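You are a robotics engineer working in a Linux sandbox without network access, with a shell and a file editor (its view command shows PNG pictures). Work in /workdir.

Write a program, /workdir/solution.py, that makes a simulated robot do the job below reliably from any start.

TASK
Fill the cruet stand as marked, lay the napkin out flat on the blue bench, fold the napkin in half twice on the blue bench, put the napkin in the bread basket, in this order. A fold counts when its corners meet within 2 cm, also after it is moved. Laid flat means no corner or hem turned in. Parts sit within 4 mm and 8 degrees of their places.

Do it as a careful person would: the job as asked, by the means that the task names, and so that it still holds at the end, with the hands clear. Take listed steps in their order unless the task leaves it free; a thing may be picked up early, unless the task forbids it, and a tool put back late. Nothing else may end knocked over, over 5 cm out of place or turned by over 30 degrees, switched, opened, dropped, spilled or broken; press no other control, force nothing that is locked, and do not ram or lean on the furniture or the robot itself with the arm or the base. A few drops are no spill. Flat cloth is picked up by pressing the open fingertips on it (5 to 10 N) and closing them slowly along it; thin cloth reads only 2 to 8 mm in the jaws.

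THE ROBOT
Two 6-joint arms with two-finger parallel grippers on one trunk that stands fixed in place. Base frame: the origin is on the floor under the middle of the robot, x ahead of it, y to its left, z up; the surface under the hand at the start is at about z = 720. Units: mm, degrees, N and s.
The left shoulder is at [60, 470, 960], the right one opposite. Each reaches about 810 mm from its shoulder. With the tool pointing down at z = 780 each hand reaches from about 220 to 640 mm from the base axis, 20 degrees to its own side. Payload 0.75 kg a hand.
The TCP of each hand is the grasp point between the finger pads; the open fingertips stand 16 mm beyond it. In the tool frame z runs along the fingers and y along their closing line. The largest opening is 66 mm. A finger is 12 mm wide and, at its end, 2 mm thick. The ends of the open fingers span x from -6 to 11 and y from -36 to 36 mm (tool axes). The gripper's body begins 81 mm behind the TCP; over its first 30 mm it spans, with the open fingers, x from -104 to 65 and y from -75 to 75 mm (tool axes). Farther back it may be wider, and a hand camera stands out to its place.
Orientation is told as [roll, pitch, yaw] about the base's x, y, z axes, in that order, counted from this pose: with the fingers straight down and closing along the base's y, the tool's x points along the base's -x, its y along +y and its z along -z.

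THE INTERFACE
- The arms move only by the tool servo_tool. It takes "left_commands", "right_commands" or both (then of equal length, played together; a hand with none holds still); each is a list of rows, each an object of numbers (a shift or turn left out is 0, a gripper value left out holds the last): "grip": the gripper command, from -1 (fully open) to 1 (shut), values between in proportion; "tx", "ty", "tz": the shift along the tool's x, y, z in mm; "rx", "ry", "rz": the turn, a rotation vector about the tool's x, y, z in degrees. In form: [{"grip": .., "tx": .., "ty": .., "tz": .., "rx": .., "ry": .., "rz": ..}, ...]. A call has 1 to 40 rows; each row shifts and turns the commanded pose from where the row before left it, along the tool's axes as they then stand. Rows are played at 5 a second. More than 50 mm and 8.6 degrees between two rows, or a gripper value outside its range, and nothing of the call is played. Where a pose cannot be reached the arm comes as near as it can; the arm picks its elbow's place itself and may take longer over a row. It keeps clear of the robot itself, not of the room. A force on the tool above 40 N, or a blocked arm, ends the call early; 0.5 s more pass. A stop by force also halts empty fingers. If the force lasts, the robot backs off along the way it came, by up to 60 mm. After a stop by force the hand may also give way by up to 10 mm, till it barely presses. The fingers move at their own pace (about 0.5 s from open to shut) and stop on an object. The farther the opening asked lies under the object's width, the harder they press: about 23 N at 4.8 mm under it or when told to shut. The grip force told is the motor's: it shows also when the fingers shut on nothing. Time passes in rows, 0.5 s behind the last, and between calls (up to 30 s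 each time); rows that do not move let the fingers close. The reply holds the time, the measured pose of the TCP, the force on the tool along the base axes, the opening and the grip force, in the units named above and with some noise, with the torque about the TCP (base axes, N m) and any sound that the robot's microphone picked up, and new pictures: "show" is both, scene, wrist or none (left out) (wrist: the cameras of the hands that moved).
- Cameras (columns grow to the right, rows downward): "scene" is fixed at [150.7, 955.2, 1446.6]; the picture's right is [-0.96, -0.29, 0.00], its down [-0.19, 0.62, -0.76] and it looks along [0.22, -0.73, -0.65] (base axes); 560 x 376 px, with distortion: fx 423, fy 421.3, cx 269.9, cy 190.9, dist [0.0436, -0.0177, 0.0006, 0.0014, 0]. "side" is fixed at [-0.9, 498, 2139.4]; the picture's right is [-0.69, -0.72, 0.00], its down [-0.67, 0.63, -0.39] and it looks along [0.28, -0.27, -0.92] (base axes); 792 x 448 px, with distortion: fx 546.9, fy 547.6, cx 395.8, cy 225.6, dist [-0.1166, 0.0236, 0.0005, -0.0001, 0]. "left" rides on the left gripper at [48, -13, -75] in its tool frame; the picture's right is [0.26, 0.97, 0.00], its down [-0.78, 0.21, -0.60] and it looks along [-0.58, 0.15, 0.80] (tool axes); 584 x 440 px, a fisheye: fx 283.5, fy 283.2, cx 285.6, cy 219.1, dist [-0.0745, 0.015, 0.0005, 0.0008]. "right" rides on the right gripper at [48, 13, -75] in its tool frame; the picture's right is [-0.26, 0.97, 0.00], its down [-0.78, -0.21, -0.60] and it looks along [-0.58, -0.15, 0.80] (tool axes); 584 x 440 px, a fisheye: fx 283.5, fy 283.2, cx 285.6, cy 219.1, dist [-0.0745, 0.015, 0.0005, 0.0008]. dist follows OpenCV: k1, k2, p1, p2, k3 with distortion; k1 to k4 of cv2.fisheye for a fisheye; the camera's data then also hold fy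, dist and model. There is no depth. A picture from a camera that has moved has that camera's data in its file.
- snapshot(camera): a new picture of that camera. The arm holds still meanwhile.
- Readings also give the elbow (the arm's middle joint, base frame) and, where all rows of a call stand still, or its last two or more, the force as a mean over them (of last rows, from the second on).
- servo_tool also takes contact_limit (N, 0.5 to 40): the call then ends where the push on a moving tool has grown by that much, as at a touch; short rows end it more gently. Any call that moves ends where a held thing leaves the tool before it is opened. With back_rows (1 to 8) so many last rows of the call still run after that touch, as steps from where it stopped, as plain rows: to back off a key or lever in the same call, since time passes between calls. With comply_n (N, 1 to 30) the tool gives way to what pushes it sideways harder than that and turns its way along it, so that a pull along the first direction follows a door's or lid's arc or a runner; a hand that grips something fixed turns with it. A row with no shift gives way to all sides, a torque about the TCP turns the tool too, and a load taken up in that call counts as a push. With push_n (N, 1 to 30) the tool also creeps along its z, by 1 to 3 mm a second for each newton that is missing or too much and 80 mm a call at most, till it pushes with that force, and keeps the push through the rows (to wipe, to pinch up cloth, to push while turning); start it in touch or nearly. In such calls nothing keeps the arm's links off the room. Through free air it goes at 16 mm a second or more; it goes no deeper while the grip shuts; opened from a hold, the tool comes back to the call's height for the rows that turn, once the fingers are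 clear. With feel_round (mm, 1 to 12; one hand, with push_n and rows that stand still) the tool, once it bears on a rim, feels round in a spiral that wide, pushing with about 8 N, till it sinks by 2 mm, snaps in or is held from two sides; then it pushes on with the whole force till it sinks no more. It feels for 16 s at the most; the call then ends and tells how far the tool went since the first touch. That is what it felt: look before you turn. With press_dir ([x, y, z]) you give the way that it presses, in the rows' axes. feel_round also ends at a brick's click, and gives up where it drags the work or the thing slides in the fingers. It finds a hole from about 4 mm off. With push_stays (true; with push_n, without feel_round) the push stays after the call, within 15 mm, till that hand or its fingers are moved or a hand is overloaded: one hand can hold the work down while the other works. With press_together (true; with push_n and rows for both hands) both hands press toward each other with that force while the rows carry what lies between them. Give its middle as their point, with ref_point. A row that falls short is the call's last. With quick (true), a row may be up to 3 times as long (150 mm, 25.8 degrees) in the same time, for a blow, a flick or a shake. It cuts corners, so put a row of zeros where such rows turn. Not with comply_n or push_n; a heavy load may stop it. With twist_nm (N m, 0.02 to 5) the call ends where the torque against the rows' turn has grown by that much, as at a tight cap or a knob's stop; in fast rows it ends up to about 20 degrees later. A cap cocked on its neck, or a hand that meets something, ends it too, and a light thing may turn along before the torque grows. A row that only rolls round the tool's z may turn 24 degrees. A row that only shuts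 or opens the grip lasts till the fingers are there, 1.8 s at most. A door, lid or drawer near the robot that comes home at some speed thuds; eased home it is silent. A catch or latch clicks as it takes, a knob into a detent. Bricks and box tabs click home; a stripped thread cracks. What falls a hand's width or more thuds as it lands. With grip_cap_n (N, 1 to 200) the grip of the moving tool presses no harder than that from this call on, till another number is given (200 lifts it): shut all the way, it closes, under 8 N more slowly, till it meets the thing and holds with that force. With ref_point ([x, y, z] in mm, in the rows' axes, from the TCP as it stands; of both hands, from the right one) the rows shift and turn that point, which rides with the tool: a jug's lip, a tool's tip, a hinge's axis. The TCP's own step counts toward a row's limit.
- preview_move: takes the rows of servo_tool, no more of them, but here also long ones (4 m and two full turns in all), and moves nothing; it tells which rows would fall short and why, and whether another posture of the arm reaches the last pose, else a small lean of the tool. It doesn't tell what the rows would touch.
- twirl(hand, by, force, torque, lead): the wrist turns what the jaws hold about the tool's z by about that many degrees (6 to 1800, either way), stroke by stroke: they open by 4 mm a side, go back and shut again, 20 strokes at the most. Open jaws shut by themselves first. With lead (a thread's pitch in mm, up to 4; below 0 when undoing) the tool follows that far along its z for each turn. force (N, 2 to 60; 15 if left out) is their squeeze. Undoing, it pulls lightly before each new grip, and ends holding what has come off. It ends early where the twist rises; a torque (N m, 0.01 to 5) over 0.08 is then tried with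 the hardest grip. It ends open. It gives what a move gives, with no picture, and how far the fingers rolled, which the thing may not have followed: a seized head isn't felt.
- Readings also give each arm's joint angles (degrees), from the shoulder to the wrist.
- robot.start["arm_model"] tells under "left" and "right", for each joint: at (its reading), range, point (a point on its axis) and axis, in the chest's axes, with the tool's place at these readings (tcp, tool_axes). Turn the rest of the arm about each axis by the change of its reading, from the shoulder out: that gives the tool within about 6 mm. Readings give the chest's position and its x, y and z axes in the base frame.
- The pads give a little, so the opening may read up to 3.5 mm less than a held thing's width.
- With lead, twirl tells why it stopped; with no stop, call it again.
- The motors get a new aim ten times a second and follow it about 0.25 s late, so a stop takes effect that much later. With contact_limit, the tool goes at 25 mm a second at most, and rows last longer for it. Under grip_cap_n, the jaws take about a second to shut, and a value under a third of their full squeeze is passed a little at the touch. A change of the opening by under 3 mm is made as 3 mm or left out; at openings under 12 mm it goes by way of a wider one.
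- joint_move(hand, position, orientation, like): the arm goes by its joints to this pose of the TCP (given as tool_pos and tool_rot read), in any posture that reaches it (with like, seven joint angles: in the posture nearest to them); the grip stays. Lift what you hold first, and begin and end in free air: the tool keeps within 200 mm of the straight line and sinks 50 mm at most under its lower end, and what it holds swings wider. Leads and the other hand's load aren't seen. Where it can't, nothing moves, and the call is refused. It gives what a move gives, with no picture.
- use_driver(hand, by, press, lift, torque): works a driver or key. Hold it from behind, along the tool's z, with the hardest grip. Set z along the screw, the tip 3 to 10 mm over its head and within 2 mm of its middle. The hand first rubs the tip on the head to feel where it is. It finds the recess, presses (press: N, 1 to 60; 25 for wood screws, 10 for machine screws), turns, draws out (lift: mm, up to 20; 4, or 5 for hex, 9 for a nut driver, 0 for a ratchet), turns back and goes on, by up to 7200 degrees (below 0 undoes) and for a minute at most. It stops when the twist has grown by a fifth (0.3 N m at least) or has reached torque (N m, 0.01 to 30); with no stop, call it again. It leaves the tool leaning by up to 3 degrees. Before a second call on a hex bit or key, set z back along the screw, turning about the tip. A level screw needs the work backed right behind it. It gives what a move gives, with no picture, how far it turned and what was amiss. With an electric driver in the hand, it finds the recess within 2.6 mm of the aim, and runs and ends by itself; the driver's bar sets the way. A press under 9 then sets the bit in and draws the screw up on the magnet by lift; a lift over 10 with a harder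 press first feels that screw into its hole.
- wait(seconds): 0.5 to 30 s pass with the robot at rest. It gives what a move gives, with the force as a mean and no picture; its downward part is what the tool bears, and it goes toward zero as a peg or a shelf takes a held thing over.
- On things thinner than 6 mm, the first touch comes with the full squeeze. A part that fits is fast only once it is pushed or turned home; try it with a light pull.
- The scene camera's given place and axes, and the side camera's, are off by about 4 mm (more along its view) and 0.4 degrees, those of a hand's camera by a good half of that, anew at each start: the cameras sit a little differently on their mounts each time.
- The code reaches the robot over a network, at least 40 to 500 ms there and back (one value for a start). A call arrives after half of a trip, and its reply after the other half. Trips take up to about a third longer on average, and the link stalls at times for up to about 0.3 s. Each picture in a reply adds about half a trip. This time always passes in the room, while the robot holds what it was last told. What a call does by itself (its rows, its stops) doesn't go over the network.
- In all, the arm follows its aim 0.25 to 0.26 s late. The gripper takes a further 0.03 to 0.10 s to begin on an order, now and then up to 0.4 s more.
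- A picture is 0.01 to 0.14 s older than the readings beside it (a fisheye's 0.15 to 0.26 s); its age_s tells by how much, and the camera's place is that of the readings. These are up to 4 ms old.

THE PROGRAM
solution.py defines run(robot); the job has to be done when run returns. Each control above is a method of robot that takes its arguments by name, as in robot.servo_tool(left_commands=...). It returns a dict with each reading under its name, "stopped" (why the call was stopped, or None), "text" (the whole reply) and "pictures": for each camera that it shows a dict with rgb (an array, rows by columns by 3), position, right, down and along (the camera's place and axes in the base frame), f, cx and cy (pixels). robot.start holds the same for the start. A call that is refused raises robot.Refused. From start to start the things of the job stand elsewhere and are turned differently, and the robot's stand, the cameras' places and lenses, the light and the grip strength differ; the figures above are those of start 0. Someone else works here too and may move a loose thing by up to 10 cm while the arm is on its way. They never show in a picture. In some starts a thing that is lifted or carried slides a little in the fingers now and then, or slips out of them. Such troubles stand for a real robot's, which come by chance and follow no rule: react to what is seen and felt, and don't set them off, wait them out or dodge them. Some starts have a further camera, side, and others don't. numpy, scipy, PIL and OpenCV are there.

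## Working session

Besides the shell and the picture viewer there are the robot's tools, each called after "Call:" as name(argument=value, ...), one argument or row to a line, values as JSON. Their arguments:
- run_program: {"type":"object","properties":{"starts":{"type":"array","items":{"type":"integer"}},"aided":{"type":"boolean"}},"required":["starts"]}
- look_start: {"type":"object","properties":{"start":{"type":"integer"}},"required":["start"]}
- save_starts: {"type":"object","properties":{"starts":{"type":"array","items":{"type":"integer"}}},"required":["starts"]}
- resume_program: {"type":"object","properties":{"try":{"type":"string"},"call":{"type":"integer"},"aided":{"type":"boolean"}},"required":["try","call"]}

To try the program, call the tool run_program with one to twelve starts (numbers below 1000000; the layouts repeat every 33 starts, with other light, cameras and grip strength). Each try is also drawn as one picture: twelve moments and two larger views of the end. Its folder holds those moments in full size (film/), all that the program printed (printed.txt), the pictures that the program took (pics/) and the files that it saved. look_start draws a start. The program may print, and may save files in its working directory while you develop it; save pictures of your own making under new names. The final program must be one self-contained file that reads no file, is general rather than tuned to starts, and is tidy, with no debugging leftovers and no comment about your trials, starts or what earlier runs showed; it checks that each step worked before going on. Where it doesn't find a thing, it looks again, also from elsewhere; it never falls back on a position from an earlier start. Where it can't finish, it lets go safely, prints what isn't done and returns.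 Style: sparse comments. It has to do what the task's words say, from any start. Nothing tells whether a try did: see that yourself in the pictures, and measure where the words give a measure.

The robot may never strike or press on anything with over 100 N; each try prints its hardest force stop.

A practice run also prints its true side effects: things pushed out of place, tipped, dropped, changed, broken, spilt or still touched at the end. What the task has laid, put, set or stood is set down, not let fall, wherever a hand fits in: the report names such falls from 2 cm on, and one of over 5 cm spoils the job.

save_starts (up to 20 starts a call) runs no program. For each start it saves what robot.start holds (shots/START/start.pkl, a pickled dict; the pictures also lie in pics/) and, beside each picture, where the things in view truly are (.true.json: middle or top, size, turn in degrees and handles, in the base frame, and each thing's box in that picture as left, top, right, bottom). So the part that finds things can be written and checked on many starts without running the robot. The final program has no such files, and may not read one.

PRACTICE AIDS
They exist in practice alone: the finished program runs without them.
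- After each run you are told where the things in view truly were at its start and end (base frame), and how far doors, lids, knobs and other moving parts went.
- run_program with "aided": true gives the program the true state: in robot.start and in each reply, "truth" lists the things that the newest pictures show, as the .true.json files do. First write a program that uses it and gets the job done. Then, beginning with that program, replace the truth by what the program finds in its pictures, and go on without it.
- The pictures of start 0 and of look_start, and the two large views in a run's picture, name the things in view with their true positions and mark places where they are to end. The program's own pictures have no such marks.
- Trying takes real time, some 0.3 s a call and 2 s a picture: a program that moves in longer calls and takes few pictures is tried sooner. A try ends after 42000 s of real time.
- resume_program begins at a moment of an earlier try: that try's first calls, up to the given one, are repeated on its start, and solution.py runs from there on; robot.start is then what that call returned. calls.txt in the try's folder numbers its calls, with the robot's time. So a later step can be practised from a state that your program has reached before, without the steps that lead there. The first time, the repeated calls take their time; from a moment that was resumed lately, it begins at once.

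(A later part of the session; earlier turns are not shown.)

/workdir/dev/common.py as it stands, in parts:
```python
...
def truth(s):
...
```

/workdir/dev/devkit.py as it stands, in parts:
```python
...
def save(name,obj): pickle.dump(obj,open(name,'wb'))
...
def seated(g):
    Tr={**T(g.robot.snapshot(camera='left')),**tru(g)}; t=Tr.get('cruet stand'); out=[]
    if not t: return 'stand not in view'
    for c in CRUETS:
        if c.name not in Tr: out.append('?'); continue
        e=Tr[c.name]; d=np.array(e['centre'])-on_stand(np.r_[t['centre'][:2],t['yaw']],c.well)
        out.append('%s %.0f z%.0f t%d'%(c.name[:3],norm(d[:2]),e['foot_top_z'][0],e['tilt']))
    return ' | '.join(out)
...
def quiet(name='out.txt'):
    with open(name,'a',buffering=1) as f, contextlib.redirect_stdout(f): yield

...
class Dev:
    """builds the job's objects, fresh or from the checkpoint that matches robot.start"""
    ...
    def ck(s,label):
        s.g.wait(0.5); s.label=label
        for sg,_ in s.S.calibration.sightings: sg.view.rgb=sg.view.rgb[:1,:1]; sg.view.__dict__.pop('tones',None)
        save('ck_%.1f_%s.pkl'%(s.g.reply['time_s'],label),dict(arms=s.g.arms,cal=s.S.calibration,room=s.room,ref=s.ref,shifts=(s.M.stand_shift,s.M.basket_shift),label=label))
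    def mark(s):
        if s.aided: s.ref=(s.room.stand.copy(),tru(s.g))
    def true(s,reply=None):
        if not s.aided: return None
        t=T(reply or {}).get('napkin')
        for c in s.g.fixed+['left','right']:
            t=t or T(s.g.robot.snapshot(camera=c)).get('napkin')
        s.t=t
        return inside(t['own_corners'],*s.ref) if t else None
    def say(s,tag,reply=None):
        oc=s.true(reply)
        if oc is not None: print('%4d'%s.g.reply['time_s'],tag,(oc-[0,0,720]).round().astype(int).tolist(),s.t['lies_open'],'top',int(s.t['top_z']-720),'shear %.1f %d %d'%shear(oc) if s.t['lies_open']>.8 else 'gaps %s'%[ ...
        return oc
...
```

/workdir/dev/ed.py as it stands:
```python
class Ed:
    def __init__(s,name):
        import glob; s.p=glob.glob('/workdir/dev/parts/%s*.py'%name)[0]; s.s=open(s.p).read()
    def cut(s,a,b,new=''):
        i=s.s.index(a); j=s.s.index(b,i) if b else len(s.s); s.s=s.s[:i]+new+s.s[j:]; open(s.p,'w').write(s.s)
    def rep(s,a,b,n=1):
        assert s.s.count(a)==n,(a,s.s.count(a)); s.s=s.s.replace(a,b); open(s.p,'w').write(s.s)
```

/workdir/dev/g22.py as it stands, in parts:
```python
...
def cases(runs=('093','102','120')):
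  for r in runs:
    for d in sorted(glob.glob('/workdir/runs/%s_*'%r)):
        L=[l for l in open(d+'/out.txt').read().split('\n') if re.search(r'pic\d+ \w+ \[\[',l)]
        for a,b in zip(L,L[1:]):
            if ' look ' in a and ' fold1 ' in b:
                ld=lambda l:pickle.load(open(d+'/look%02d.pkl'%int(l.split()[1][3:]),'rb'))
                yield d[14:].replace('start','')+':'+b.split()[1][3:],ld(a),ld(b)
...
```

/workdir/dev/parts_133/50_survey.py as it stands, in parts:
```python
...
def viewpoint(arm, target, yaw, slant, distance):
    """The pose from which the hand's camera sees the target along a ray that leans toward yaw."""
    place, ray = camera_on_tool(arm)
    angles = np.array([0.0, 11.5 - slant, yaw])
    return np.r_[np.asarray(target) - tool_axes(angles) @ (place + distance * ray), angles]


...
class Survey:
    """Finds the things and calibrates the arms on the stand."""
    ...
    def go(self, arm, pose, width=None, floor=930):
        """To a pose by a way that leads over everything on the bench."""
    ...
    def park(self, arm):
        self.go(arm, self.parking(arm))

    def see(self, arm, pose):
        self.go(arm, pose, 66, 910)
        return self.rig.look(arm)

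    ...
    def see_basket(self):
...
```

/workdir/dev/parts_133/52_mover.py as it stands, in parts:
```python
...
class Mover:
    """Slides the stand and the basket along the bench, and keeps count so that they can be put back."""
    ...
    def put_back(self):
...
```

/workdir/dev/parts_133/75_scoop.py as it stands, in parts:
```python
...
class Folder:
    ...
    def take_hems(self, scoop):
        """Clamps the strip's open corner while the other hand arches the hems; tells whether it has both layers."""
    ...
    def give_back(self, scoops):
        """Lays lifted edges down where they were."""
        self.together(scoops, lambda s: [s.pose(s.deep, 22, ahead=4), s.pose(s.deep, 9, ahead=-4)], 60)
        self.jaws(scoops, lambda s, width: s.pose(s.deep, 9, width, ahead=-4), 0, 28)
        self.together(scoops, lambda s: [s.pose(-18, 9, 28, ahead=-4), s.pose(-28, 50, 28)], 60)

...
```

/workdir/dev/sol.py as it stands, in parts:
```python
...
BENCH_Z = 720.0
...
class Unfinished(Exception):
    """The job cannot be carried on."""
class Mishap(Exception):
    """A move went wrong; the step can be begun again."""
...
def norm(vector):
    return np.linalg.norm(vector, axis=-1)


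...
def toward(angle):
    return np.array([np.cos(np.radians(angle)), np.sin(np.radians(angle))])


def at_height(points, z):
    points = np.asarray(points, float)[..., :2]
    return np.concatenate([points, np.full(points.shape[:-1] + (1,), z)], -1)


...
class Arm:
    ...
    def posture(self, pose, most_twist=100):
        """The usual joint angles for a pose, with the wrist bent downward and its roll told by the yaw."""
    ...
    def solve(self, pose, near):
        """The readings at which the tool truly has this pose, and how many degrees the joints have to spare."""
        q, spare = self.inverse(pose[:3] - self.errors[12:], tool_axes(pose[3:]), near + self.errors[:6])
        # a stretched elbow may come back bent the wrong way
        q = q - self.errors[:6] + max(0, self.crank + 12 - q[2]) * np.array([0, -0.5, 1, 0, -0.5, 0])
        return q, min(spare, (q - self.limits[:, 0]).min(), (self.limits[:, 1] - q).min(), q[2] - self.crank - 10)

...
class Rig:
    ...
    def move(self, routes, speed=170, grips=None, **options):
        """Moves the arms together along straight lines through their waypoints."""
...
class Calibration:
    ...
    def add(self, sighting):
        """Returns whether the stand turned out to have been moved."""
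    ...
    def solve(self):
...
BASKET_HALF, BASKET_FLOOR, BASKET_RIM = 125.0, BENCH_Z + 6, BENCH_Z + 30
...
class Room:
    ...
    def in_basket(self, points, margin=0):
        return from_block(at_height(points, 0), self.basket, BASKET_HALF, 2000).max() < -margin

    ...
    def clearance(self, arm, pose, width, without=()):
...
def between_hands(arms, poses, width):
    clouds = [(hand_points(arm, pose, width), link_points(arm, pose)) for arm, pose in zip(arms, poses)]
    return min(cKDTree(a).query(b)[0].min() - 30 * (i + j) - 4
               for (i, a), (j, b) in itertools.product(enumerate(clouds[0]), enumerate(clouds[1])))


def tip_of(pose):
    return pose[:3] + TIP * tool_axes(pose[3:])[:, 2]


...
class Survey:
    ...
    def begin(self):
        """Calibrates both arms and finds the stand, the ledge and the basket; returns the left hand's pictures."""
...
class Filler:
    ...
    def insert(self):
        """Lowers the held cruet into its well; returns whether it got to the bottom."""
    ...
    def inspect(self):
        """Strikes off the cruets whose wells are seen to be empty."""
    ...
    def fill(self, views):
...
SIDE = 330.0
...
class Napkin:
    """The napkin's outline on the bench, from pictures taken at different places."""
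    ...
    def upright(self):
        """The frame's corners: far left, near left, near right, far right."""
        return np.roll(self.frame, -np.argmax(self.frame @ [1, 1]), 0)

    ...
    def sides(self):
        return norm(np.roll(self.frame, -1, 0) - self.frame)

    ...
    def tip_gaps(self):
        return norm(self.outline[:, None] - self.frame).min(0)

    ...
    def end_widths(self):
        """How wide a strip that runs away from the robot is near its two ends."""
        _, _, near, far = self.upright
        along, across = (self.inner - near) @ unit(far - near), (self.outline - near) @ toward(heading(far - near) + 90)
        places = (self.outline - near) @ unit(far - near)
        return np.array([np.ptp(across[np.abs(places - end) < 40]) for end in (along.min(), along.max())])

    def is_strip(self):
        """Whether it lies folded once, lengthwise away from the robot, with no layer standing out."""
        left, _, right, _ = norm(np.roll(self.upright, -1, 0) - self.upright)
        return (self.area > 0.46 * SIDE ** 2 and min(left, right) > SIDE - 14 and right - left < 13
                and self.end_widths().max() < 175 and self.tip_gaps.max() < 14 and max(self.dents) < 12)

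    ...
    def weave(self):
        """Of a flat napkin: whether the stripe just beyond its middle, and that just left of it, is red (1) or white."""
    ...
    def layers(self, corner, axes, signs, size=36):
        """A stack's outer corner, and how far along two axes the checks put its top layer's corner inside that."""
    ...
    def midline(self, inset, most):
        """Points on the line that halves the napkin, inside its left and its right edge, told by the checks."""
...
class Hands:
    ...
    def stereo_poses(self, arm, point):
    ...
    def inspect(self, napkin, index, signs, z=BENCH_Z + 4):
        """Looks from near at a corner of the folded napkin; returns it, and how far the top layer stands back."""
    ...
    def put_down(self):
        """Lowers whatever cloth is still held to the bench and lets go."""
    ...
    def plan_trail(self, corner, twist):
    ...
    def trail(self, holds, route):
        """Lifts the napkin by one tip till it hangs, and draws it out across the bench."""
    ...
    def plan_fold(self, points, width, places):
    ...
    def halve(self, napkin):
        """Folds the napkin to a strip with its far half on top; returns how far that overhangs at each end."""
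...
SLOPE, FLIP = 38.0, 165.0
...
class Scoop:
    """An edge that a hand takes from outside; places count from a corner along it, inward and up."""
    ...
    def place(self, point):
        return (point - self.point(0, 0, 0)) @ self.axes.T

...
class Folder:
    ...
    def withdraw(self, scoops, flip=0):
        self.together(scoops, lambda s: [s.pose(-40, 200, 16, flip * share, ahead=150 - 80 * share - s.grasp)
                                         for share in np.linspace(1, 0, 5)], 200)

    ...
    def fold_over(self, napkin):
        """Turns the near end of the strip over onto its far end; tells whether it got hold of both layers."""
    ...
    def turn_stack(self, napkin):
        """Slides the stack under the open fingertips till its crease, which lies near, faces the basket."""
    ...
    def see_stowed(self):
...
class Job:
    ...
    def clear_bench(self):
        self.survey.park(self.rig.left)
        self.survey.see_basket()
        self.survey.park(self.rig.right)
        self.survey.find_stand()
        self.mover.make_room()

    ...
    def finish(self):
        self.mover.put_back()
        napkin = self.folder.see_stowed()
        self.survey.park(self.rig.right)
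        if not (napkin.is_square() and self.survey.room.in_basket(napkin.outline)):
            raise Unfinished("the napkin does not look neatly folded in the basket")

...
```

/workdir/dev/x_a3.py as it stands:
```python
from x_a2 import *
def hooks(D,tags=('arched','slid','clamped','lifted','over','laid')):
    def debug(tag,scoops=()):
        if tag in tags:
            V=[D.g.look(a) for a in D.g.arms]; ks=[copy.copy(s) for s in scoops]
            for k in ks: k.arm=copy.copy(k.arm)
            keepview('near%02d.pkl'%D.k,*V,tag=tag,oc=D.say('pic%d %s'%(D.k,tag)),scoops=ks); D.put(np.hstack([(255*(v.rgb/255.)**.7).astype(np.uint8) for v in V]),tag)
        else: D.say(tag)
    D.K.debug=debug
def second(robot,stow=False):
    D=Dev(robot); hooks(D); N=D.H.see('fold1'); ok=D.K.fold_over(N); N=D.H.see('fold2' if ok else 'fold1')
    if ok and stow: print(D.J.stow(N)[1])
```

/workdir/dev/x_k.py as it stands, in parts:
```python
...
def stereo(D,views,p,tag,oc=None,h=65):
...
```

```bash
cd /workdir/dev; tail -8 ../runs/121_start34/printed.txt | cut -c1-200; for s in 34 37 40 43 45; do grep -A7 "RESULT stow\|RESULT fold2 [3-9][0-9] \|RESULT fold2 .*False" ../runs/120_start$s/out.txt | grep "trail\|pinch \| look \|pic.*\(stowed\|square\)" | cut -c1-130; done; cat g19.py
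```

```text
   seen 0.481 [334. 156. 337. 156.]  [3. 3. 2. 7.] [5. 5.] [16, 14, 21, 18] [157. 157.]
FOLD1 out/al/z [array([-4.,  1.,  0.]), array([3., 5., 2.])]
pinch [(2.2, array([293.6, -43.4, 724.2])), (1.7, array([536.8, -23.3, 724.6]))]
span 268.0 [2.2, 1.4]
OFF left 762.9 [ 651.3  139.9 1034.6   43.3    6.7 -134.7] [-1.4 -1.5 11.9  0.5  0.2 -0.2] 20 left joints allow a turn about the tool's z of: [60.0, -280.0] / right joints allow a turn about the tool'
unfold 2
 787 pic4 look [[311, 23, 1], [239, 173, 2], [254, -156, 1], [307, -119, 2]] 0.49 top 44 gaps [64]
   seen 0.507 [171. 298. 181. 343.]  [ 4.  2. 17. 13.] [14.  5.] [14, 14, 46, 17] 
trail [ 280. -301.] 0.64 right 0 45.0
pinch [(6.7, array([ 329. , -336.4,  732.4]))]
1460 pic41 look [[412, -4, 1], [499, 69, 1], [402, -183, 2], [442, -227, 5]] 0.39 top 33 gaps [59]
pinch [(2.0, array([484.8,  18.2, 722. ])), (9.8, array([ 534.6, -206.8,  722.9]))]
trail [ 462. -468.] 0.53 right 0 45.0
pinch [(2.1, array([ 420.1, -424.9,  735.1]))]
1212 pic59 look [[590, -98, 1], [618, -122, 8], [520, -117, 1], [550, -119, 0]] 0.2 top 45 gaps [37, 72, 98, 45, 68, 30]
trail [ 382. -141.] -0.2 right 0 45.0
pinch [(4.0, array([ 440.6, -142.6,  726.2]))]
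1266 pic60 look [[460, 44, 1], [492, 39, 6], [562, -203, 1], [550, -175, 16]] 0.31 top 48 gaps [32, 33]
trail [575. 106.] 0.47 left 0 45.0
pinch [(2.8, array([535. ,  64.3, 725.8]))]
 958 pic18 look [[592, 126, 1], [582, 154, 0], [558, 128, 1], [439, 190, 1]] 0.23 top 34 gaps [30, 34, 34]
trail [471.  75.] 0.66 left 0 45.0
pinch [(3.1, array([498. , 125.9, 724.6]))]
trail [ 468. -450.] 0.61 right 0 45.0
pinch [(2.2, array([ 428. , -406.4,  730. ]))]
1072 pic36 look [[593, -151, 1], [381, 1, 1], [302, -51, 4], [519, -83, 1]] 0.4 top 30 gaps [94]
pinch [(2.2, array([391.1, -48.3, 724.5])), (2.3, array([ 572.3, -150.9,  725.4]))]
trail [ 471. -447.] 0.67 right 0 45.0
pinch [(3.8, array([ 431.3, -405.1,  730.7]))]
1649 pic67 look [[546, -127, 17], [498, -110, 2], [596, -150, 1], [622, -93, 12]] 0.23 top 38 gaps [53, 57, 83, 63]
trail [516. -70.] 0.38 right 0 45.0
pinch [(4.0, array([ 539.3, -125. ,  729.6]))]
import sys,glob,re
for d in sorted(glob.glob('/workdir/runs/%s_*'%sys.argv[1])):
    o=[]
    for l in open(d+'/out.txt'):
        m=re.match(r' *(\d+) pic(\d+) (\w+) .*\]\] ([\d.]+)',l)
        if m: o.append('%d'%(100*float(m[4])) if m[3]=='look' else '\n   <%s@%s>'%(m[3],m[1]) if m[3]=='fold1' else '<%s>'%m[3])
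        elif l.startswith('spread'): o.append('F' if 'FLIP' in l else 'So' if '] 1 ' in l else 'Si')
        elif l.startswith('trail'): o.append('T' if ' 0 ' in l[-9:] else 'Tw')
        elif l.startswith(('smooth','unfurl','lost')): o.append(l[0])
    print(d[-2:],' '.join(o))
```

```bash
cd /workdir/dev; python3 - <<'E'
from ed import Ed
e=Ed('80')
e.cut('class Job:','    def clear_bench','''ATTEMPTS = 20
STRIP_SPREAD, STACK_SPREAD = 13.0, 16.0  # how far apart the layers' corners may be reckoned to lie


def require(condition, trouble):
    if not condition:
        raise Mishap(trouble)


class Attempt:
    """One go at folding and stowing the flat napkin.

    Offsets tell how far corners stand back from the outermost one, across the first fold and along it.
    """

    def __init__(self, folder):
        self.folder, self.hands, self.survey = folder, folder.hands, folder.survey
        self.tip = self.weave = self.upper = self.lower = None

    def top_offset(self, napkin, index, signs, z=BENCH_Z + 4):
        self.tip, offset = self.hands.inspect(napkin, index, signs, z)
        return offset

    def judge(self, offsets, most):
        print("JUDGE", np.round(offsets, 1).tolist(), norm(np.max(offsets, 0)).round(1))
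        require(norm(np.max(offsets, 0)) < most, "the napkin's corners do not meet")

    def fold_once(self, flat):
        self.weave = far, left = flat.weave()
        overhangs = self.hands.halve(flat)
        strip = self.hands.see("fold1")
        self.tip = strip.upright[3]
        require(strip.is_strip(), "the first fold is crooked")
        self.upper = self.top_offset(strip, 2, (-left, far))[::-1]
        self.lower = np.maximum(self.top_offset(strip, 3, (far, left)), [overhangs[0], 0.75 * self.upper[1]])
        self.judge([self.upper, self.lower, [overhangs[1], 0]], STRIP_SPREAD)
        return strip

    def fold_again(self, strip):
        covered = self.folder.fold_over(strip)
        square = self.hands.see("fold2")
        require(square.is_square(), "the second fold is crooked")
        top = self.top_offset(square, 3, -self.weave)
        print("covered", covered.corner, self.tip)
        self.lower = self.lower + np.maximum(-covered.place(at_height(self.tip, BENCH_Z))[1::-1], 0)
        self.judge([top + self.upper, self.lower], STACK_SPREAD)
        return square

    def stow(self, square):
        self.survey.park(self.hands.rig.left)
        self.survey.see_basket()
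        self.folder.turn_stack(square)
        for _ in range(3):
            square = self.hands.see("turned")
            self.tip = square.upright[0]
            require(square.is_square(), "the folds came open")
            if self.folder.stow(square):
                break
        square = self.folder.see_stowed()
        self.tip = square.upright[0]
        require(square.is_square(), "the folds came open")
        top = self.top_offset(square, 0, -self.weave, BASKET_FLOOR + 5)
        self.judge([top + self.upper, self.lower], STACK_SPREAD)


class Job:
    def __init__(self, robot):
        self.rig = Rig(robot)
        self.survey = Survey(self.rig)
        self.mover = Mover(self.rig, self.survey)
        self.filler = Filler(self.rig, self.survey, self.mover)
        self.hands = Hands(self.rig, self.survey)
        self.folder = Folder(self.hands)

    def do_napkin(self):
        tip = None
        for _ in range(ATTEMPTS):
            attempt = Attempt(self.folder)
            try:
                flat = self.hands.flatten(() if tip is None else self.hands.undo(tip))
                return attempt.stow(attempt.fold_again(attempt.fold_once(flat)))
            except Mishap as mishap:
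                print("mishap", mishap)
                self.hands.put_down()
                tip = attempt.tip
        raise Unfinished("the napkin is not folded in the basket")

''')
e.cut('    def finish(self):','    def give_up','''    def finish(self):
        self.mover.put_back()
        self.folder.see_stowed()
        self.survey.park(self.rig.right)

''')
e=Ed('75')
e.cut('    def see_stowed',None,'''    def see_stowed(self):
        arm, basket = self.rig.right, self.room.basket
        pose = viewpoint(arm, at_height(basket, BASKET_FLOOR), basket[2], 5, 330)
        napkin = Napkin([self.survey.see(arm, pose + [aside, 0, 0, 0, 0, 0]) for aside in (-40, 40)],
                        self.room, BASKET_FLOOR + 6)
        if napkin.area < 0.08 * SIDE ** 2 or not self.room.in_basket(napkin.outline):
            raise Mishap("the napkin is not in the basket")
        self.hands.debug("stowed", napkin)
        return napkin
''')
e.rep('''onto its far end; tells whether it got hold of both layers."""''','''onto its far end; returns the open corner that it covered."""''')
e.rep('''            self.withdraw(ends)
            return False
''','''            self.withdraw(ends)
            raise Mishap("the strip's layers were not all caught")
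''')
e.rep('''        self.withdraw(list(ends.values()), FLIP)
        return True
''','''        self.withdraw(list(ends.values()), FLIP)
        return ends[open_]
''')
e=Ed('70')
e.rep('''    def flatten(self, napkin, last=()):
''','''    def undo(self, tip):
        """Lifts the folded napkin by the top layer of a corner, so that it falls open; returns where it let go."""
        self.width = 38
        corners = sorted(self.see().corners, key=lambda corner: norm(corner.tip - tip))
        plan = corners and self.plan_trail(corners[0], 0)
        if not plan:
            return ()
        print("trail undo 0 ")
        self.trail(*plan)
        return [tip_of(plan[0][0].arm.goal)[:2]]

    def flatten(self, last):
''')
e.rep('''        for step in range(60):
            napkin = self.see() if step or last else napkin
''','''        for _ in range(80):
            napkin = self.see()
''')
e=Ed('60')
e.cut('        return (self.area > 0.46','    def weave','''        return (self.area > 0.45 * SIDE ** 2 and min(left, right) > SIDE - 18 and self.end_widths().max() < 175
                and self.tip_gaps.max() < 18 and max(self.dents) < 14)

    def is_square(self):
        return (self.area > 0.215 * SIDE ** 2 and self.sides.max() < 186 and self.tip_gaps.max() < 20
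                and max(self.dents) < 16)

''')
E
./build.sh; cat parts/52_mover.py; sed -n 60,160p parts/50_survey.py; grep -n "def stereo" -A12 x_k.py
```

```text
# ---------------------------------------------------------------- making room on the bench

ZONE = 250.0  # the napkin needs the bench clear this far to each side
BASKET_OUT = 390.0  # nearer than this, the hand cannot lay the napkin in
LEEWAY = 34.0  # how far from its place the stand may be left


class Mover:
    """Slides the stand and the basket along the bench, and keeps count so that they can be put back."""

    def __init__(self, rig, survey):
        self.rig, self.survey, self.room = rig, survey, survey.room
        self.stand_shift, self.basket_shift = np.zeros(2), np.zeros(2)

    def draw(self, arm, pose, width, step):
        """Grips from above and draws the thing along; returns how far it went in the hand."""
        rig = self.rig
        step = np.r_[step, 0, 0, 0, 0]
        self.survey.go(arm, raised(pose, 50), width)
        rig.travel({arm: [pose]}, 60)
        rig.settle([arm], 1.5, 3)
        rig.set_grip({arm: 1}, 4)
        start = arm.pose()
        print("draw", arm.width, step[:2])
        if 1.5 < arm.width < width - 6:
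            rig.move({arm: [raised(pose + step, 1)]}, 45, pressing=True)
            rig.move({arm: [raised(arm.pose(), -1)]}, 45, pressing=True)
        moved = (arm.pose() - start)[:2]
        rig.set_grip({arm: grip_for(width)}, 4)
        rig.travel({arm: [within_reach(arm, raised(arm.goal, 60), 2)]}, 70)
        return moved

    def slide_stand(self, step):
        arm, room = self.rig.left, self.room
        ring = at_height(on_stand(room.stand, np.r_[HANDLE, 0]), HANDLE_TOP - 8)
        radial = heading(ring - arm.shoulder)
        moved = self.draw(arm, np.r_[ring, 0, 0, radial + (room.stand[2] - radial) % 180 - 90], 24, step)
        self.stand_shift += moved
        self.survey.find_stand(room.stand + np.r_[moved, 0])

    def slide_basket(self, step):
        arm, room = self.rig.right, self.room
        rim = room.basket[:2] + (BASKET_HALF - 7) * toward(room.basket[2] - 90)
        moved = self.draw(arm, np.r_[rim, BASKET_RIM + 2, 0, 0, room.basket[2]], 34, step)
        self.basket_shift += moved
        room.basket = room.basket + np.r_[moved, 0]
        self.survey.see_basket()

    def free_step(self, step):
        """As much of a shift as the stand has room for."""
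        room = self.room
        rim = on_stand(room.stand, box_surface((-85, 85), (-70, 70), (0, 0), 15))
        feet = np.array([foot + np.r_[-cruet.radius, 0, cruet.height - 30] for cruet, foot in room.feet().items()
                         if cruet in room.seated] + [rim[0]])
        points = np.vstack([rim, feet])
        gaps = [room.gap(points + np.r_[share * step, 0], ["stand"] + room.seated).min() for share in np.linspace(0, 1, 21)]
        return step * (np.argmin(np.r_[np.array(gaps) > min(8, gaps[0] - 0.5), False]) - 1) / 20

    def make_room(self):
        room, square = self.room, np.array([[1, 1, 0], [1, -1, 0], [-1, 1, 0], [-1, -1, 0]])
        for _ in range(3):
            lack = ZONE - on_stand(room.stand, square * np.r_[STAND_HALF, 0])[:, 1].min()
            if lack > 15:
                self.slide_stand(self.free_step(np.array([0, lack])))
        for _ in range(3):
            reach = room.basket[1] + BASKET_HALF * np.abs(toward(room.basket[2])).sum()
            step = np.array([max(BASKET_OUT - room.basket[0], 0), min(-ZONE - reach, 0)])
            if norm(step) > 15:
                self.slide_basket(step)

    def put_back(self):
        for _ in range(4):
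            if norm(self.basket_shift) > 10:
                self.survey.see_basket()
                self.slide_basket(-self.basket_shift)
        self.survey.park(self.rig.right)
        for _ in range(4):
            excess = self.stand_shift - [np.clip(self.stand_shift[0], -LEEWAY, LEEWAY), 0]
            if norm(excess) > 8:
                self.survey.find_stand()
                self.slide_stand(self.free_step(-excess))
        self.survey.park(self.rig.left)
        if norm(self.basket_shift) > 45 or norm(self.stand_shift) > 48:
            raise Unfinished("the stand or the basket is not back in its place")
        sighting = sight_stand(view, around, self.room.hidden(view, stand=around))
        if sighting:
            self.calibration.add(sighting)
        return sighting

    def find_stand(self, around=None):
        left, around = self.rig.left, self.room.stand if around is None else around
        places = [(320, 330), (320, 130), (320, 530), (500, 330), (500, 130), (500, 530)]
        for x, y in ([] if around is None else [np.maximum(around[:2], (300, 0))]) + places:
            view = self.see(left, within_reach(left, viewpoint(left, [x, y, STAND_TOP], 0, 11.5 + (x - 320) / 12, 400)))
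            if self.see_stand(view, around):
                return view
        raise Unfinished("the cruet stand was not found")

    def calibrate(self, arm, poses, wanted):
        """Sees the stand in several postures."""
        views, seen = [], 0
        for pose in poses:
            if seen < wanted and in_reach(arm, pose, 8):
                views.append(self.see(arm, pose))
                seen += self.see_stand(views[-1]) is not None
        if seen < 4:
            raise Unfinished("the %s hand could not see the cruet stand" % arm.name)
        return views

    def middle(self):
        return on_stand(self.calibration.stand, np.zeros(3))

    def near_poses(self, arm):
        for yaw, slant, distance in [(80, 30, 300), (140, 15, 280), (20, 0, 270), (-60, 35, 320), (-120, 25, 300),
                                     (-170, 35, 380), (-90, 5, 270), (-30, 20, 300), (40, 20, 300)]:
            options = [viewpoint(arm, self.middle(), yaw, slant + more, distance + farther)
                       for farther in range(0, 301, 30) for more in (0, 8, 16, 24, -10)]
            yield from [pose for pose in options if in_reach(arm, pose, 15) and pose[2] > 915 and pose[0] > 215][:1]

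    def far_poses(self, arm):
        for azimuth, radius, z, roll in [(62, 540, 1130, 0), (68, 560, 1080, 40), (52, 560, 1090, 30),
                                         (45, 550, 1080, -25), (55, 500, 1170, -45), (66, 560, 1070, -30),
                                         (66, 500, 1200, 20), (56, 570, 1060, 0), (60, 530, 1140, 45)]:
            wrist = np.r_[arm.shoulder[:2] + radius * toward(azimuth), z]
            yield aimed(arm, wrist, self.middle(), roll)

    def overview(self, arm, target):
        line = target[:2] - arm.shoulder[:2]
        radius = np.clip(norm(line) - 200, 220, 510)
        wrist = arm.shoulder + np.r_[radius * unit(line), min(330, np.sqrt(580 ** 2 - radius ** 2))]
        return aimed(arm, wrist, at_height(arm.shoulder[:2] + max(norm(line) - 50, radius + 30) * unit(line), BENCH_Z), 0)

    def sweep(self, shift=0):
        """Pictures of the bench around the stand."""
        left, views = self.rig.left, []
        for x, across, yaw in [(400, 160, 30), (560, 130, 0), (620, -130, -15), (450, -170, -45)]:
            target = [x - shift / 2, self.room.stand[1] + across + np.sign(across) * shift, BENCH_Z]
            pose = viewpoint(left, target, yaw + shift / 4, 28, 400)
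            views.append(self.see(left, within_reach(left, np.r_[max(pose[0], 290), pose[1:]])))
        return views

    def see_basket(self):
        right, room = self.rig.right, self.room
        views = []
        for target in ([] if room.basket is None else [room.basket[:2]]) + [
                np.array([x, room.stand[1] + across]) for x, across in ((380, -580), (420, -440), (360, -720))]:
            views.append(self.see(right, self.overview(right, target)))
            found = find_basket(views[-2:], target)
            if found is not None:
                room.basket = found
                return views
        raise Unfinished("the bread basket was not found")

    def begin(self):
        """Calibrates both arms and finds the stand, the ledge and the basket; returns the left hand's pictures."""
        (left, right), room = self.rig.arms, self.room
        self.park(right)
        views = [self.find_stand()]
        views += self.calibrate(left, self.near_poses(left), 7)
        for _ in range(3):
            places = len(self.calibration.places)
            self.park(left)
            self.calibrate(right, self.far_poses(right), 6)
            self.park(right)
            views.append(self.find_stand())
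            if len(self.calibration.places) == places:
                break
            self.calibration.forget(right)
        views = [view.update() for view in views]
        for shift in (0, 80):
            views += self.sweep(shift)
            room.ledge = room.ledge or find_ledge(views[-4:] + self.see_basket())
            if room.ledge:
                self.park(right)
                return views
        raise Unfinished("the end of the bench was not found")


def within_reach(arm, pose, spare=10):
    """The pose, drawn toward the shoulder as far as needed."""
    inward = np.r_[unit(arm.shoulder[:2] - pose[:2]), np.zeros(4)]
    for back in range(0, 300, 10):
        if in_reach(arm, pose + back * inward, spare):
            return pose + back * inward
    return pose
2:def stereo(D,views,p,tag,oc=None,h=65):
3-    grid=Grid(p-h,p+h,0.5); ims=[]
4-    for v in views:
5-        im=np.ascontiguousarray((255*(orth(v,grid,721)[0]/255.)**.7).astype(np.uint8)[::-1,::-1])
6-        for q in (() if oc is None else oc):
7-            c=(np.array(grid.shape)-1-grid.cell(v.on_plane(v.project(q),721)))[::-1]
8-            cv2.circle(im,tuple(np.clip(c,-99,999).round().astype(int).tolist()),2,(0,255,0),-1)
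9-        ims.append(im)
10-    keepview('near%02d.pkl'%D.k,*views,p=p,oc=oc,tag=tag,room=D.room); D.put(np.hstack(ims),tag)
11-def relax(H,tip,inward,D=52,gather=10,first=22,last=7,force=6):
12-    options=[e for arm in H.rig.arms for e in H.holds(arm,tip+(D+first)/2*inward,heading(inward),D,(0,),3)]
13-    hold=min(options,key=lambda e:e[0])[1]; arm=hold.arm; pose=hold.pose(hold.point)
14-    H.approach({arm:pose},D-first); H.rig.settle([arm],1.5,3)
```

```bash
cd /workdir/dev; python3 - <<'E'
from ed import Ed
e=Ed('80')
e.cut('    def fold_once','        square = self.hands.see("fold2")','''    def fold_once(self, flat):
        self.weave = flat.weave()
        self.overhangs = self.hands.halve(flat)

    def check_strip(self):
        strip = self.hands.see("fold1")
        self.tip = strip.upright[3]
        require(strip.is_strip(), "the first fold is crooked")
        self.upper = self.top_offset(strip, 2, self.weave[::-1] * [-1, 1])[::-1]
        self.lower = np.maximum(self.top_offset(strip, 3, self.weave), [self.overhangs[0], 0.75 * self.upper[1]])
        self.judge([self.upper, self.lower, [self.overhangs[1], 0]], STRIP_SPREAD)
        return strip

    def fold_again(self):
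        for _ in range(4):
            covered = self.folder.fold_over(self.check_strip())
            if covered:
                break
        require(covered, "the strip's layers were not all caught")
''')
e.rep("self.tip = self.weave = self.upper","self.tip = self.weave = self.overhangs = self.upper")
e.rep('''                flat = self.hands.flatten(() if tip is None else self.hands.undo(tip))
                return attempt.stow(attempt.fold_again(attempt.fold_once(flat)))
''','''                attempt.fold_once(self.hands.flatten(() if tip is None else self.hands.undo(tip)))
                return attempt.stow(attempt.fold_again())
''')
e=Ed('75')
e.rep('''            raise Mishap("the strip's layers were not all caught")
''','''            return None
''')
e.rep("returns the open corner that it covered.","returns the open corner that it covered, if any.")
e.rep('''        for _ in range(4):
            if self.take_hems(open_):
                break
            self.give_back([open_])
        else:
            return False
''','''        if not self.take_hems(open_):
            self.give_back([open_])
            return False
''')
E
./build.sh; cat > x_e2.py <<'E'
from x_a3 import *
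from x_k import stereo
import traceback, sol
def prepare(D,END,steer=True):
    g=D.g; hooks(D,('arched','clamped','over','laid')); D.says=('pinched',); dbg=D.H.debug; now=lambda:g.reply['time_s']; st={}
    def debug(tag,N=None,marks=()):
        if tag=='near':
            V,c,axes,signs,z=marks; oc=D.say('pic%d near'%D.k); save('args%02d.pkl'%D.k,(c,axes,signs,z)); return stereo(D,V,c+25*axes.sum(0),st['tag'],oc)
        dbg(tag,N,marks)
        if N is not None: st['tag']=tag
        if tag=='look' and now()>END+(120 if N.area>.85*SIDE**2 else 0): raise Unfinished('dev time')
    D.H.debug=debug
    def worst():
        oc=D.true(); d=np.sort(norm(oc[:,None]-oc),1); return d[:,1 if st['tag']=='fold1' else 3].max()
    def require(c,t):
        w=worst(); print('RESULT',st['tag'],round(w),bool(c),t)
        if (not c if 'caught' in t or not steer else w>(19 if st['tag']=='fold1' else 27)): raise Mishap(t)
    sol.require=require
def run(robot,END=1450):
    D=Dev(robot); g,S,F,J=D.g,D.S,D.F,D.J; prepare(D,END); stow=Attempt.stow
    def again(a,s):
        stow(a,s)
        if g.reply['time_s']<END-200: raise Mishap('once more')
    Attempt.stow=again
    with quiet():
        try:
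            if D.label=='start':
                V=S.begin(); D.mark(); D.ck('begun')
                try: F.fill(V)
                finally: print('SEATED',seated(g))
                D.ck('filled'); J.clear_bench(); D.mark(); D.ck('room')
            J.do_napkin(); J.finish()
        except Exception: traceback.print_exc(file=sys.stdout)
E
cat > /workdir/solution.py <<'E'
import sys; sys.path.insert(0,'/workdir/dev')
from x_e2 import run
E
python3 - <<'E'
import sys; sys.path.insert(0,'/workdir/dev')
import x_e2
from common import truth
for s in range(33):
    t=truth(s); b=t.get('blue bench'); print(s,[int(v) for v in (b.get('top') or b.get('centre'))[:2]],end='; ')
E
grep -n "withdraw" -B3 -A3 parts/75_scoop.py | sed -n 1,30p
```

```text
172-        self.jaws([scoop], lambda s, width: over(s.deep, height, width), 0, 30)
173-        self.together([scoop], lambda s: [over(-18, height, 30), over(-28, 70, 30)], 60)
174-
175:    def withdraw(self, scoops, flip=0):
176-        self.together(scoops, lambda s: [s.pose(-40, 200, 16, flip * share, ahead=150 - 80 * share - s.grasp)
177-                                         for share in np.linspace(1, 0, 5)], 200)
178-
--
231-                for arm, near, far, *bite in sides}
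232-        creased, open_ = ends
233-        if not self.take_end(creased, open_):
234:            self.withdraw(ends)
235-            return None
236-        for start, end in ends.items():
237-            end.grasp, end.deep = start.grasp, start.deep
--
246-        self.together(ends.values(), lambda s: [s.pose(s.deep, 26, 0, FLIP, SLOPE + 5)], 60)
247-        self.let_go(ends[creased], 22)
248-        self.let_go(ends[open_], 12)
249:        self.withdraw(list(ends.values()), FLIP)
250-        return ends[open_]
251-
252-    def turn_stack(self, napkin):Traceback (most recent call last):
  File "<stdin>", line 5, in <module>
AttributeError: 'NoneType' object has no attribute 'get'
```

```bash
cd /workdir/dev; cat > k7.py <<'E'
from g22 import *
import sol
def mock(b):
    g=Rig.__new__(Rig); g.arms=[copy.copy(v.arm) for v in b['views']]; g.left,g.right=g.arms; room=b['room']; W={}
    def play(paths,grips=None,pressing=False,**k):
        import inspect; who=[f.function for f in inspect.stack(0)[1:6] if f.function not in('move','travel','together','jaws')][0]
        n=len(next(iter(paths.values())))
        for i in range(n):
            for a,p in paths.items():
                a.goal=np.array(p[i]); a.joints,sp=a.solve(a.goal,a.joints)
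                if grips and a in grips: a.grip=float(np.broadcast_to(grips[a],n)[i]); a.width=max(33*(1-a.grip),2)
                if i%3==0 or i==n-1: W[who]=np.minimum(W.get(who,999),[sp,room.clearance(a,a.goal,a.width),between_hands(g.arms,[x.goal for x in g.arms],30)])
    g.play=play; g.look=lambda a:None; g.settle=lambda *a:None
    S=Survey.__new__(Survey); S.rig=g; S.room=room; H=Hands(g,S); K=Folder(H); K.debug=H.debug=lambda *a:None
    H.touch_down=lambda poses,f=0:(g.move({a:[p] for a,p in poses.items()}),poses)[1]
    Scoop.find_corner=lambda *a:np.zeros(2); Scoop.edge=lambda *a:np.zeros((3,3)); sol.mouth=lambda e:(50,4)
    return g,H,K,W
if __name__=='__main__':
  seen=set()
  for name,a,b in cases():
    key=round(b['room'].ledge[0]/25)
    if key in seen or '25:5' in name: continue
    seen.add(key)
    for ok in (True,False):
        g,H,K,W=mock(b); K.has_all=lambda s:ok; N=Napkin(b['views'],b['room'])
        with contextlib.redirect_stdout(io.StringIO()):
            for k in (2,3):
                for p in H.stereo_poses(g.right,N.upright[k]): H.survey.see(g.right,p)
            K.fold_over(N)
        print(name,round(b['room'].ledge[0]),N.upright[2:,0].round(),{k:v.round().astype(int).tolist() for k,v in W.items() if ok or k in('withdraw','give_back')})
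E
python3 k7.py; python3 - <<'E'
import sys; sys.path.insert(0,'/workdir/dev')
from common import truth
for s in range(33):
    t=truth(s); b=t.get('bread basket'); print(s,b and [int(v) for v in b['centre'][:2]],end='; ')
E
```

```text
093_19:8 714 [253. 591.] {'go': [21, 34, 59], 'take_end': [30, 5, 59], 'take_hems': [24, 5, -2], '<lambda>': [23, 30, 36], 'work_jaws': [22, 30, 0], 'slide_in': [28, 2, -2], 'unload': [23, 28, -1], 'clamp': [28, -6, 65], 'take_crease': [36, 12, 79], 'tauten': [31, 6, 93], 'fold_over': [2, 13, 117], 'let_go': [0, 14, 108], 'withdraw': [18, 65, 174]}
093_19:8 714 [253. 591.] {'give_back': [30, 4, 58], 'withdraw': [42, 43, 101]}
093_22:9 762 [252. 596.] {'go': [19, 34, 61], 'take_end': [29, 5, 59], 'take_hems': [23, 0, -2], '<lambda>': [22, 30, 36], 'work_jaws': [22, 30, 0], 'slide_in': [28, 2, -2], 'unload': [22, 28, -1], 'clamp': [27, -6, 65], 'take_crease': [35, 14, 79], 'tauten': [30, 6, 96], 'fold_over': [-2, 26, 117], 'let_go': [-4, 14, 108], 'withdraw': [12, 95, 168]}
093_22:9 762 [252. 596.] {'give_back': [29, 4, 58], 'withdraw': [41, 38, 101]}
093_27:12 666 [269. 606.] {'go': [15, 29, 57], 'take_end': [26, 5, 59], 'take_hems': [24, 5, -2], '<lambda>': [23, 30, 36], 'work_jaws': [22, 30, 0], 'slide_in': [26, 2, -2], 'unload': [23, 28, -1], 'clamp': [26, -6, 65], 'take_crease': [36, 23, 78], 'tauten': [30, 6, 90], 'fold_over': [-8, 15, 114], 'let_go': [-10, 14, 104], 'withdraw': [9, 82, 170]}
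093_27:12 666 [269. 606.] {'give_back': [28, 4, 58], 'withdraw': [41, 42, 100]}
120_36:30 768 [259. 589.] {'go': [21, 34, 59], 'take_end': [30, 5, 59], 'take_hems': [25, 5, -2], '<lambda>': [24, 30, 36], 'work_jaws': [23, 30, 0], 'slide_in': [28, 2, -2], 'unload': [23, 28, -1], 'clamp': [28, -6, 65], 'take_crease': [36, 15, 79], 'tauten': [31, 6, 102], 'fold_over': [1, 16, 126], 'let_go': [-1, 14, 116], 'withdraw': [13, 88, 180]}
120_36:30 768 [259. 589.] {'give_back': [30, 4, 58], 'withdraw': [42, 44, 101]}
120_45:8 712 [253. 593.] {'go': [18, 34, 57], 'take_end': [28, 5, 59], 'take_hems': [25, 5, -2], '<lambda>': [24, 30, 36], 'work_jaws': [23, 30, 0], 'slide_in': [27, 2, -2], 'unload': [24, 28, -1], 'clamp': [27, -6, 65], 'take_crease': [37, 6, 79], 'tauten': [30, 6, 104], 'fold_over': [-3, 11, 128], 'let_go': [-5, 14, 118], 'withdraw': [15, 67, 182]}
120_45:8 712 [253. 593.] {'give_back': [29, 4, 58], 'withdraw': [42, 41, 101]}
0 [355, -210]; 1 [355, -360]; 2 [355, -210]; 3 [405, -210]; 4 [305, -260]; 5 [405, -410]; 6 [355, -160]; 7 [355, -360]; 8 [405, -210]; 9 None; 10 [355, -160]; 11 [355, -260]; 12 [355, -260]; 13 [305, -260]; 14 [405, -210]; 15 [405, -210]; 16 [305, -310]; 17 [355, -360]; 18 [355, -360]; 19 [355, -260]; 20 [355, -260]; 21 [355, -160]; 22 [405, -210]; 23 [305, -360]; 24 [305, -210]; 25 [305, -310]; 26 [355, -260]; 27 [305, -310]; 28 [355, -260]; 29 [355, -260]; 30 [355, -260]; 31 [355, -260]; 32 [355, -360]; 
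```

```bash
cd /workdir/dev; cat > k8.py <<'E'
from k7 import *
for name,a,b in cases():
    if name not in('093_27:12','120_45:8','093_22:9'): continue
    g,H,K,W=mock(b); N=Napkin(b['views'],b['room']); fl,nl,nr,fr=N.upright; print(name,N.upright.round().tolist(),g.right.errors[[0,1,2,12,13]])
    for arm,f,n,d in((g.right,fr,nr,24),(g.left,fl,nl,7)):
        s=Scoop(arm,f-[13,0],n-f,N.middle,28,d); s.grasp=25
        for inside,slope in ((d,43),(d,35),(d,50),(-18,43)):
            p=s.pose(inside,12,30,FLIP,slope); q,sp=arm.posture(p); print('  ',arm.name,inside,slope,q.round(),round(sp),round(H.room.clearance(arm,p,30)))
    g,H,K,W=mock(a); N=Napkin(a['views'],a['room'])
    for tilts in ((0,),(-5,),(5,)):
        places=[(np.array([x,side])+60*toward(90+t),t,toward(90+t),60) for x in range(385,440,5) for side in (0,15) for t in tilts]
        with contextlib.redirect_stdout(io.StringIO()): m=N.midline(HEM,14)
        H.plan_fold(m,66,places)
E
python3 k8.py
```

```text
093_22:9 [[580.0, 88.0], [245.0, 62.0], [252.0, -97.0], [596.0, -66.0]] [-0.9  0.  -0.2  0.6 -1.9]
   right 24 43 [ 30.  69.  44.  49.  57. 165.] 1 24
   right 24 35 [ 28.  70.  47.  60.  58. 155.] 0 9
   right 24 50 [ 32.  70.  40.  39.  59. 175.] 0 35
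   right -18 43 [ 26.  65.  54.  51.  57. 158.] 5 24
   left 7 43 [ 28.  58.  68.  64.  43. 155.] 12 24
   left 7 35 [ 26.  59.  71.  77.  46. 142.] 11 9
   left 7 50 [ 30.  58.  64.  51.  44. 168.] 7 35
   left -18 43 [ 26.  56.  73.  66.  44. 151.] 14 24
fold (array([405.,  60.]), 0, array([0., 1.]), 60) [(-90, 0), (90, 0)]
fold (array([405.2,  59.8]), -5, array([0.1, 1. ]), 60) [(-90, 0), (90, 0)]
fold (array([409.8,  59.8]), 5, array([-0.1,  1. ]), 60) [(-90, 0), (90, 0)]
093_27:12 [[590.0, 104.0], [255.0, 74.0], [269.0, -77.0], [606.0, -53.0]] [-2.4  0.1 -0.2  2.1 -2.5]
   right 24 43 [ 32.  74.  35.  44.  57. 171.] -4 24
   right 24 35 [ 30.  74.  40.  56.  56. 160.] -4 9
   right 24 50 [ 34.  76.  27.  33.  61. 181.] -6 35
   right -18 43 [ 29.  68.  48.  47.  56. 162.] 2 24
   left 7 43 [ 26.  58.  67.  61.  47. 156.] 12 24
   left 7 35 [ 24.  60.  70.  74.  49. 143.] 10 9
   left 7 50 [ 28.  58.  63.  48.  47. 168.] 7 35
   left -18 43 [ 24.  56.  72.  62.  47. 151.] 14 24
fold (array([420.,  75.]), 0, array([0., 1.]), 60) [(-85, 0), (95, 0)]
fold (array([420.2,  74.8]), -5, array([0.1, 1. ]), 60) [(95, 0), (95, 0)]
fold (array([419.8,  74.8]), 5, array([-0.1,  1. ]), 60) [(95, 0), (95, 0)]
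120_45:8 [[571.0, 114.0], [237.0, 86.0], [253.0, -79.0], [593.0, -54.0]] [-0.2 -0.2 -0.1  0.1 -1.8]
   right 24 43 [ 31.  70.  43.  51.  55. 163.] 0 24
   right 24 35 [ 29.  71.  46.  63.  55. 153.] -1 9
   right 24 50 [ 32.  71.  37.  40.  58. 173.] -1 35
   right -18 43 [ 27.  65.  53.  54.  55. 156.] 5 24
   left 7 43 [ 26.  55.  76.  66.  42. 149.] 15 24
   left 7 35 [ 24.  56.  78.  79.  46. 136.] 14 9
   left 7 50 [ 28.  54.  73.  53.  41. 162.] 13 35
   left -18 43 [ 23.  53.  80.  67.  43. 144.] 17 24
fold (array([405.,  60.]), 0, array([0., 1.]), 60) [(91, 0), (91, 0)]
fold (array([405.2,  59.8]), -5, array([0.1, 1. ]), 60) [(-89, 0), (91, 0)]
fold (array([404.8,  59.8]), 5, array([-0.1,  1. ]), 60) [(91, 0), (91, 0)]
```

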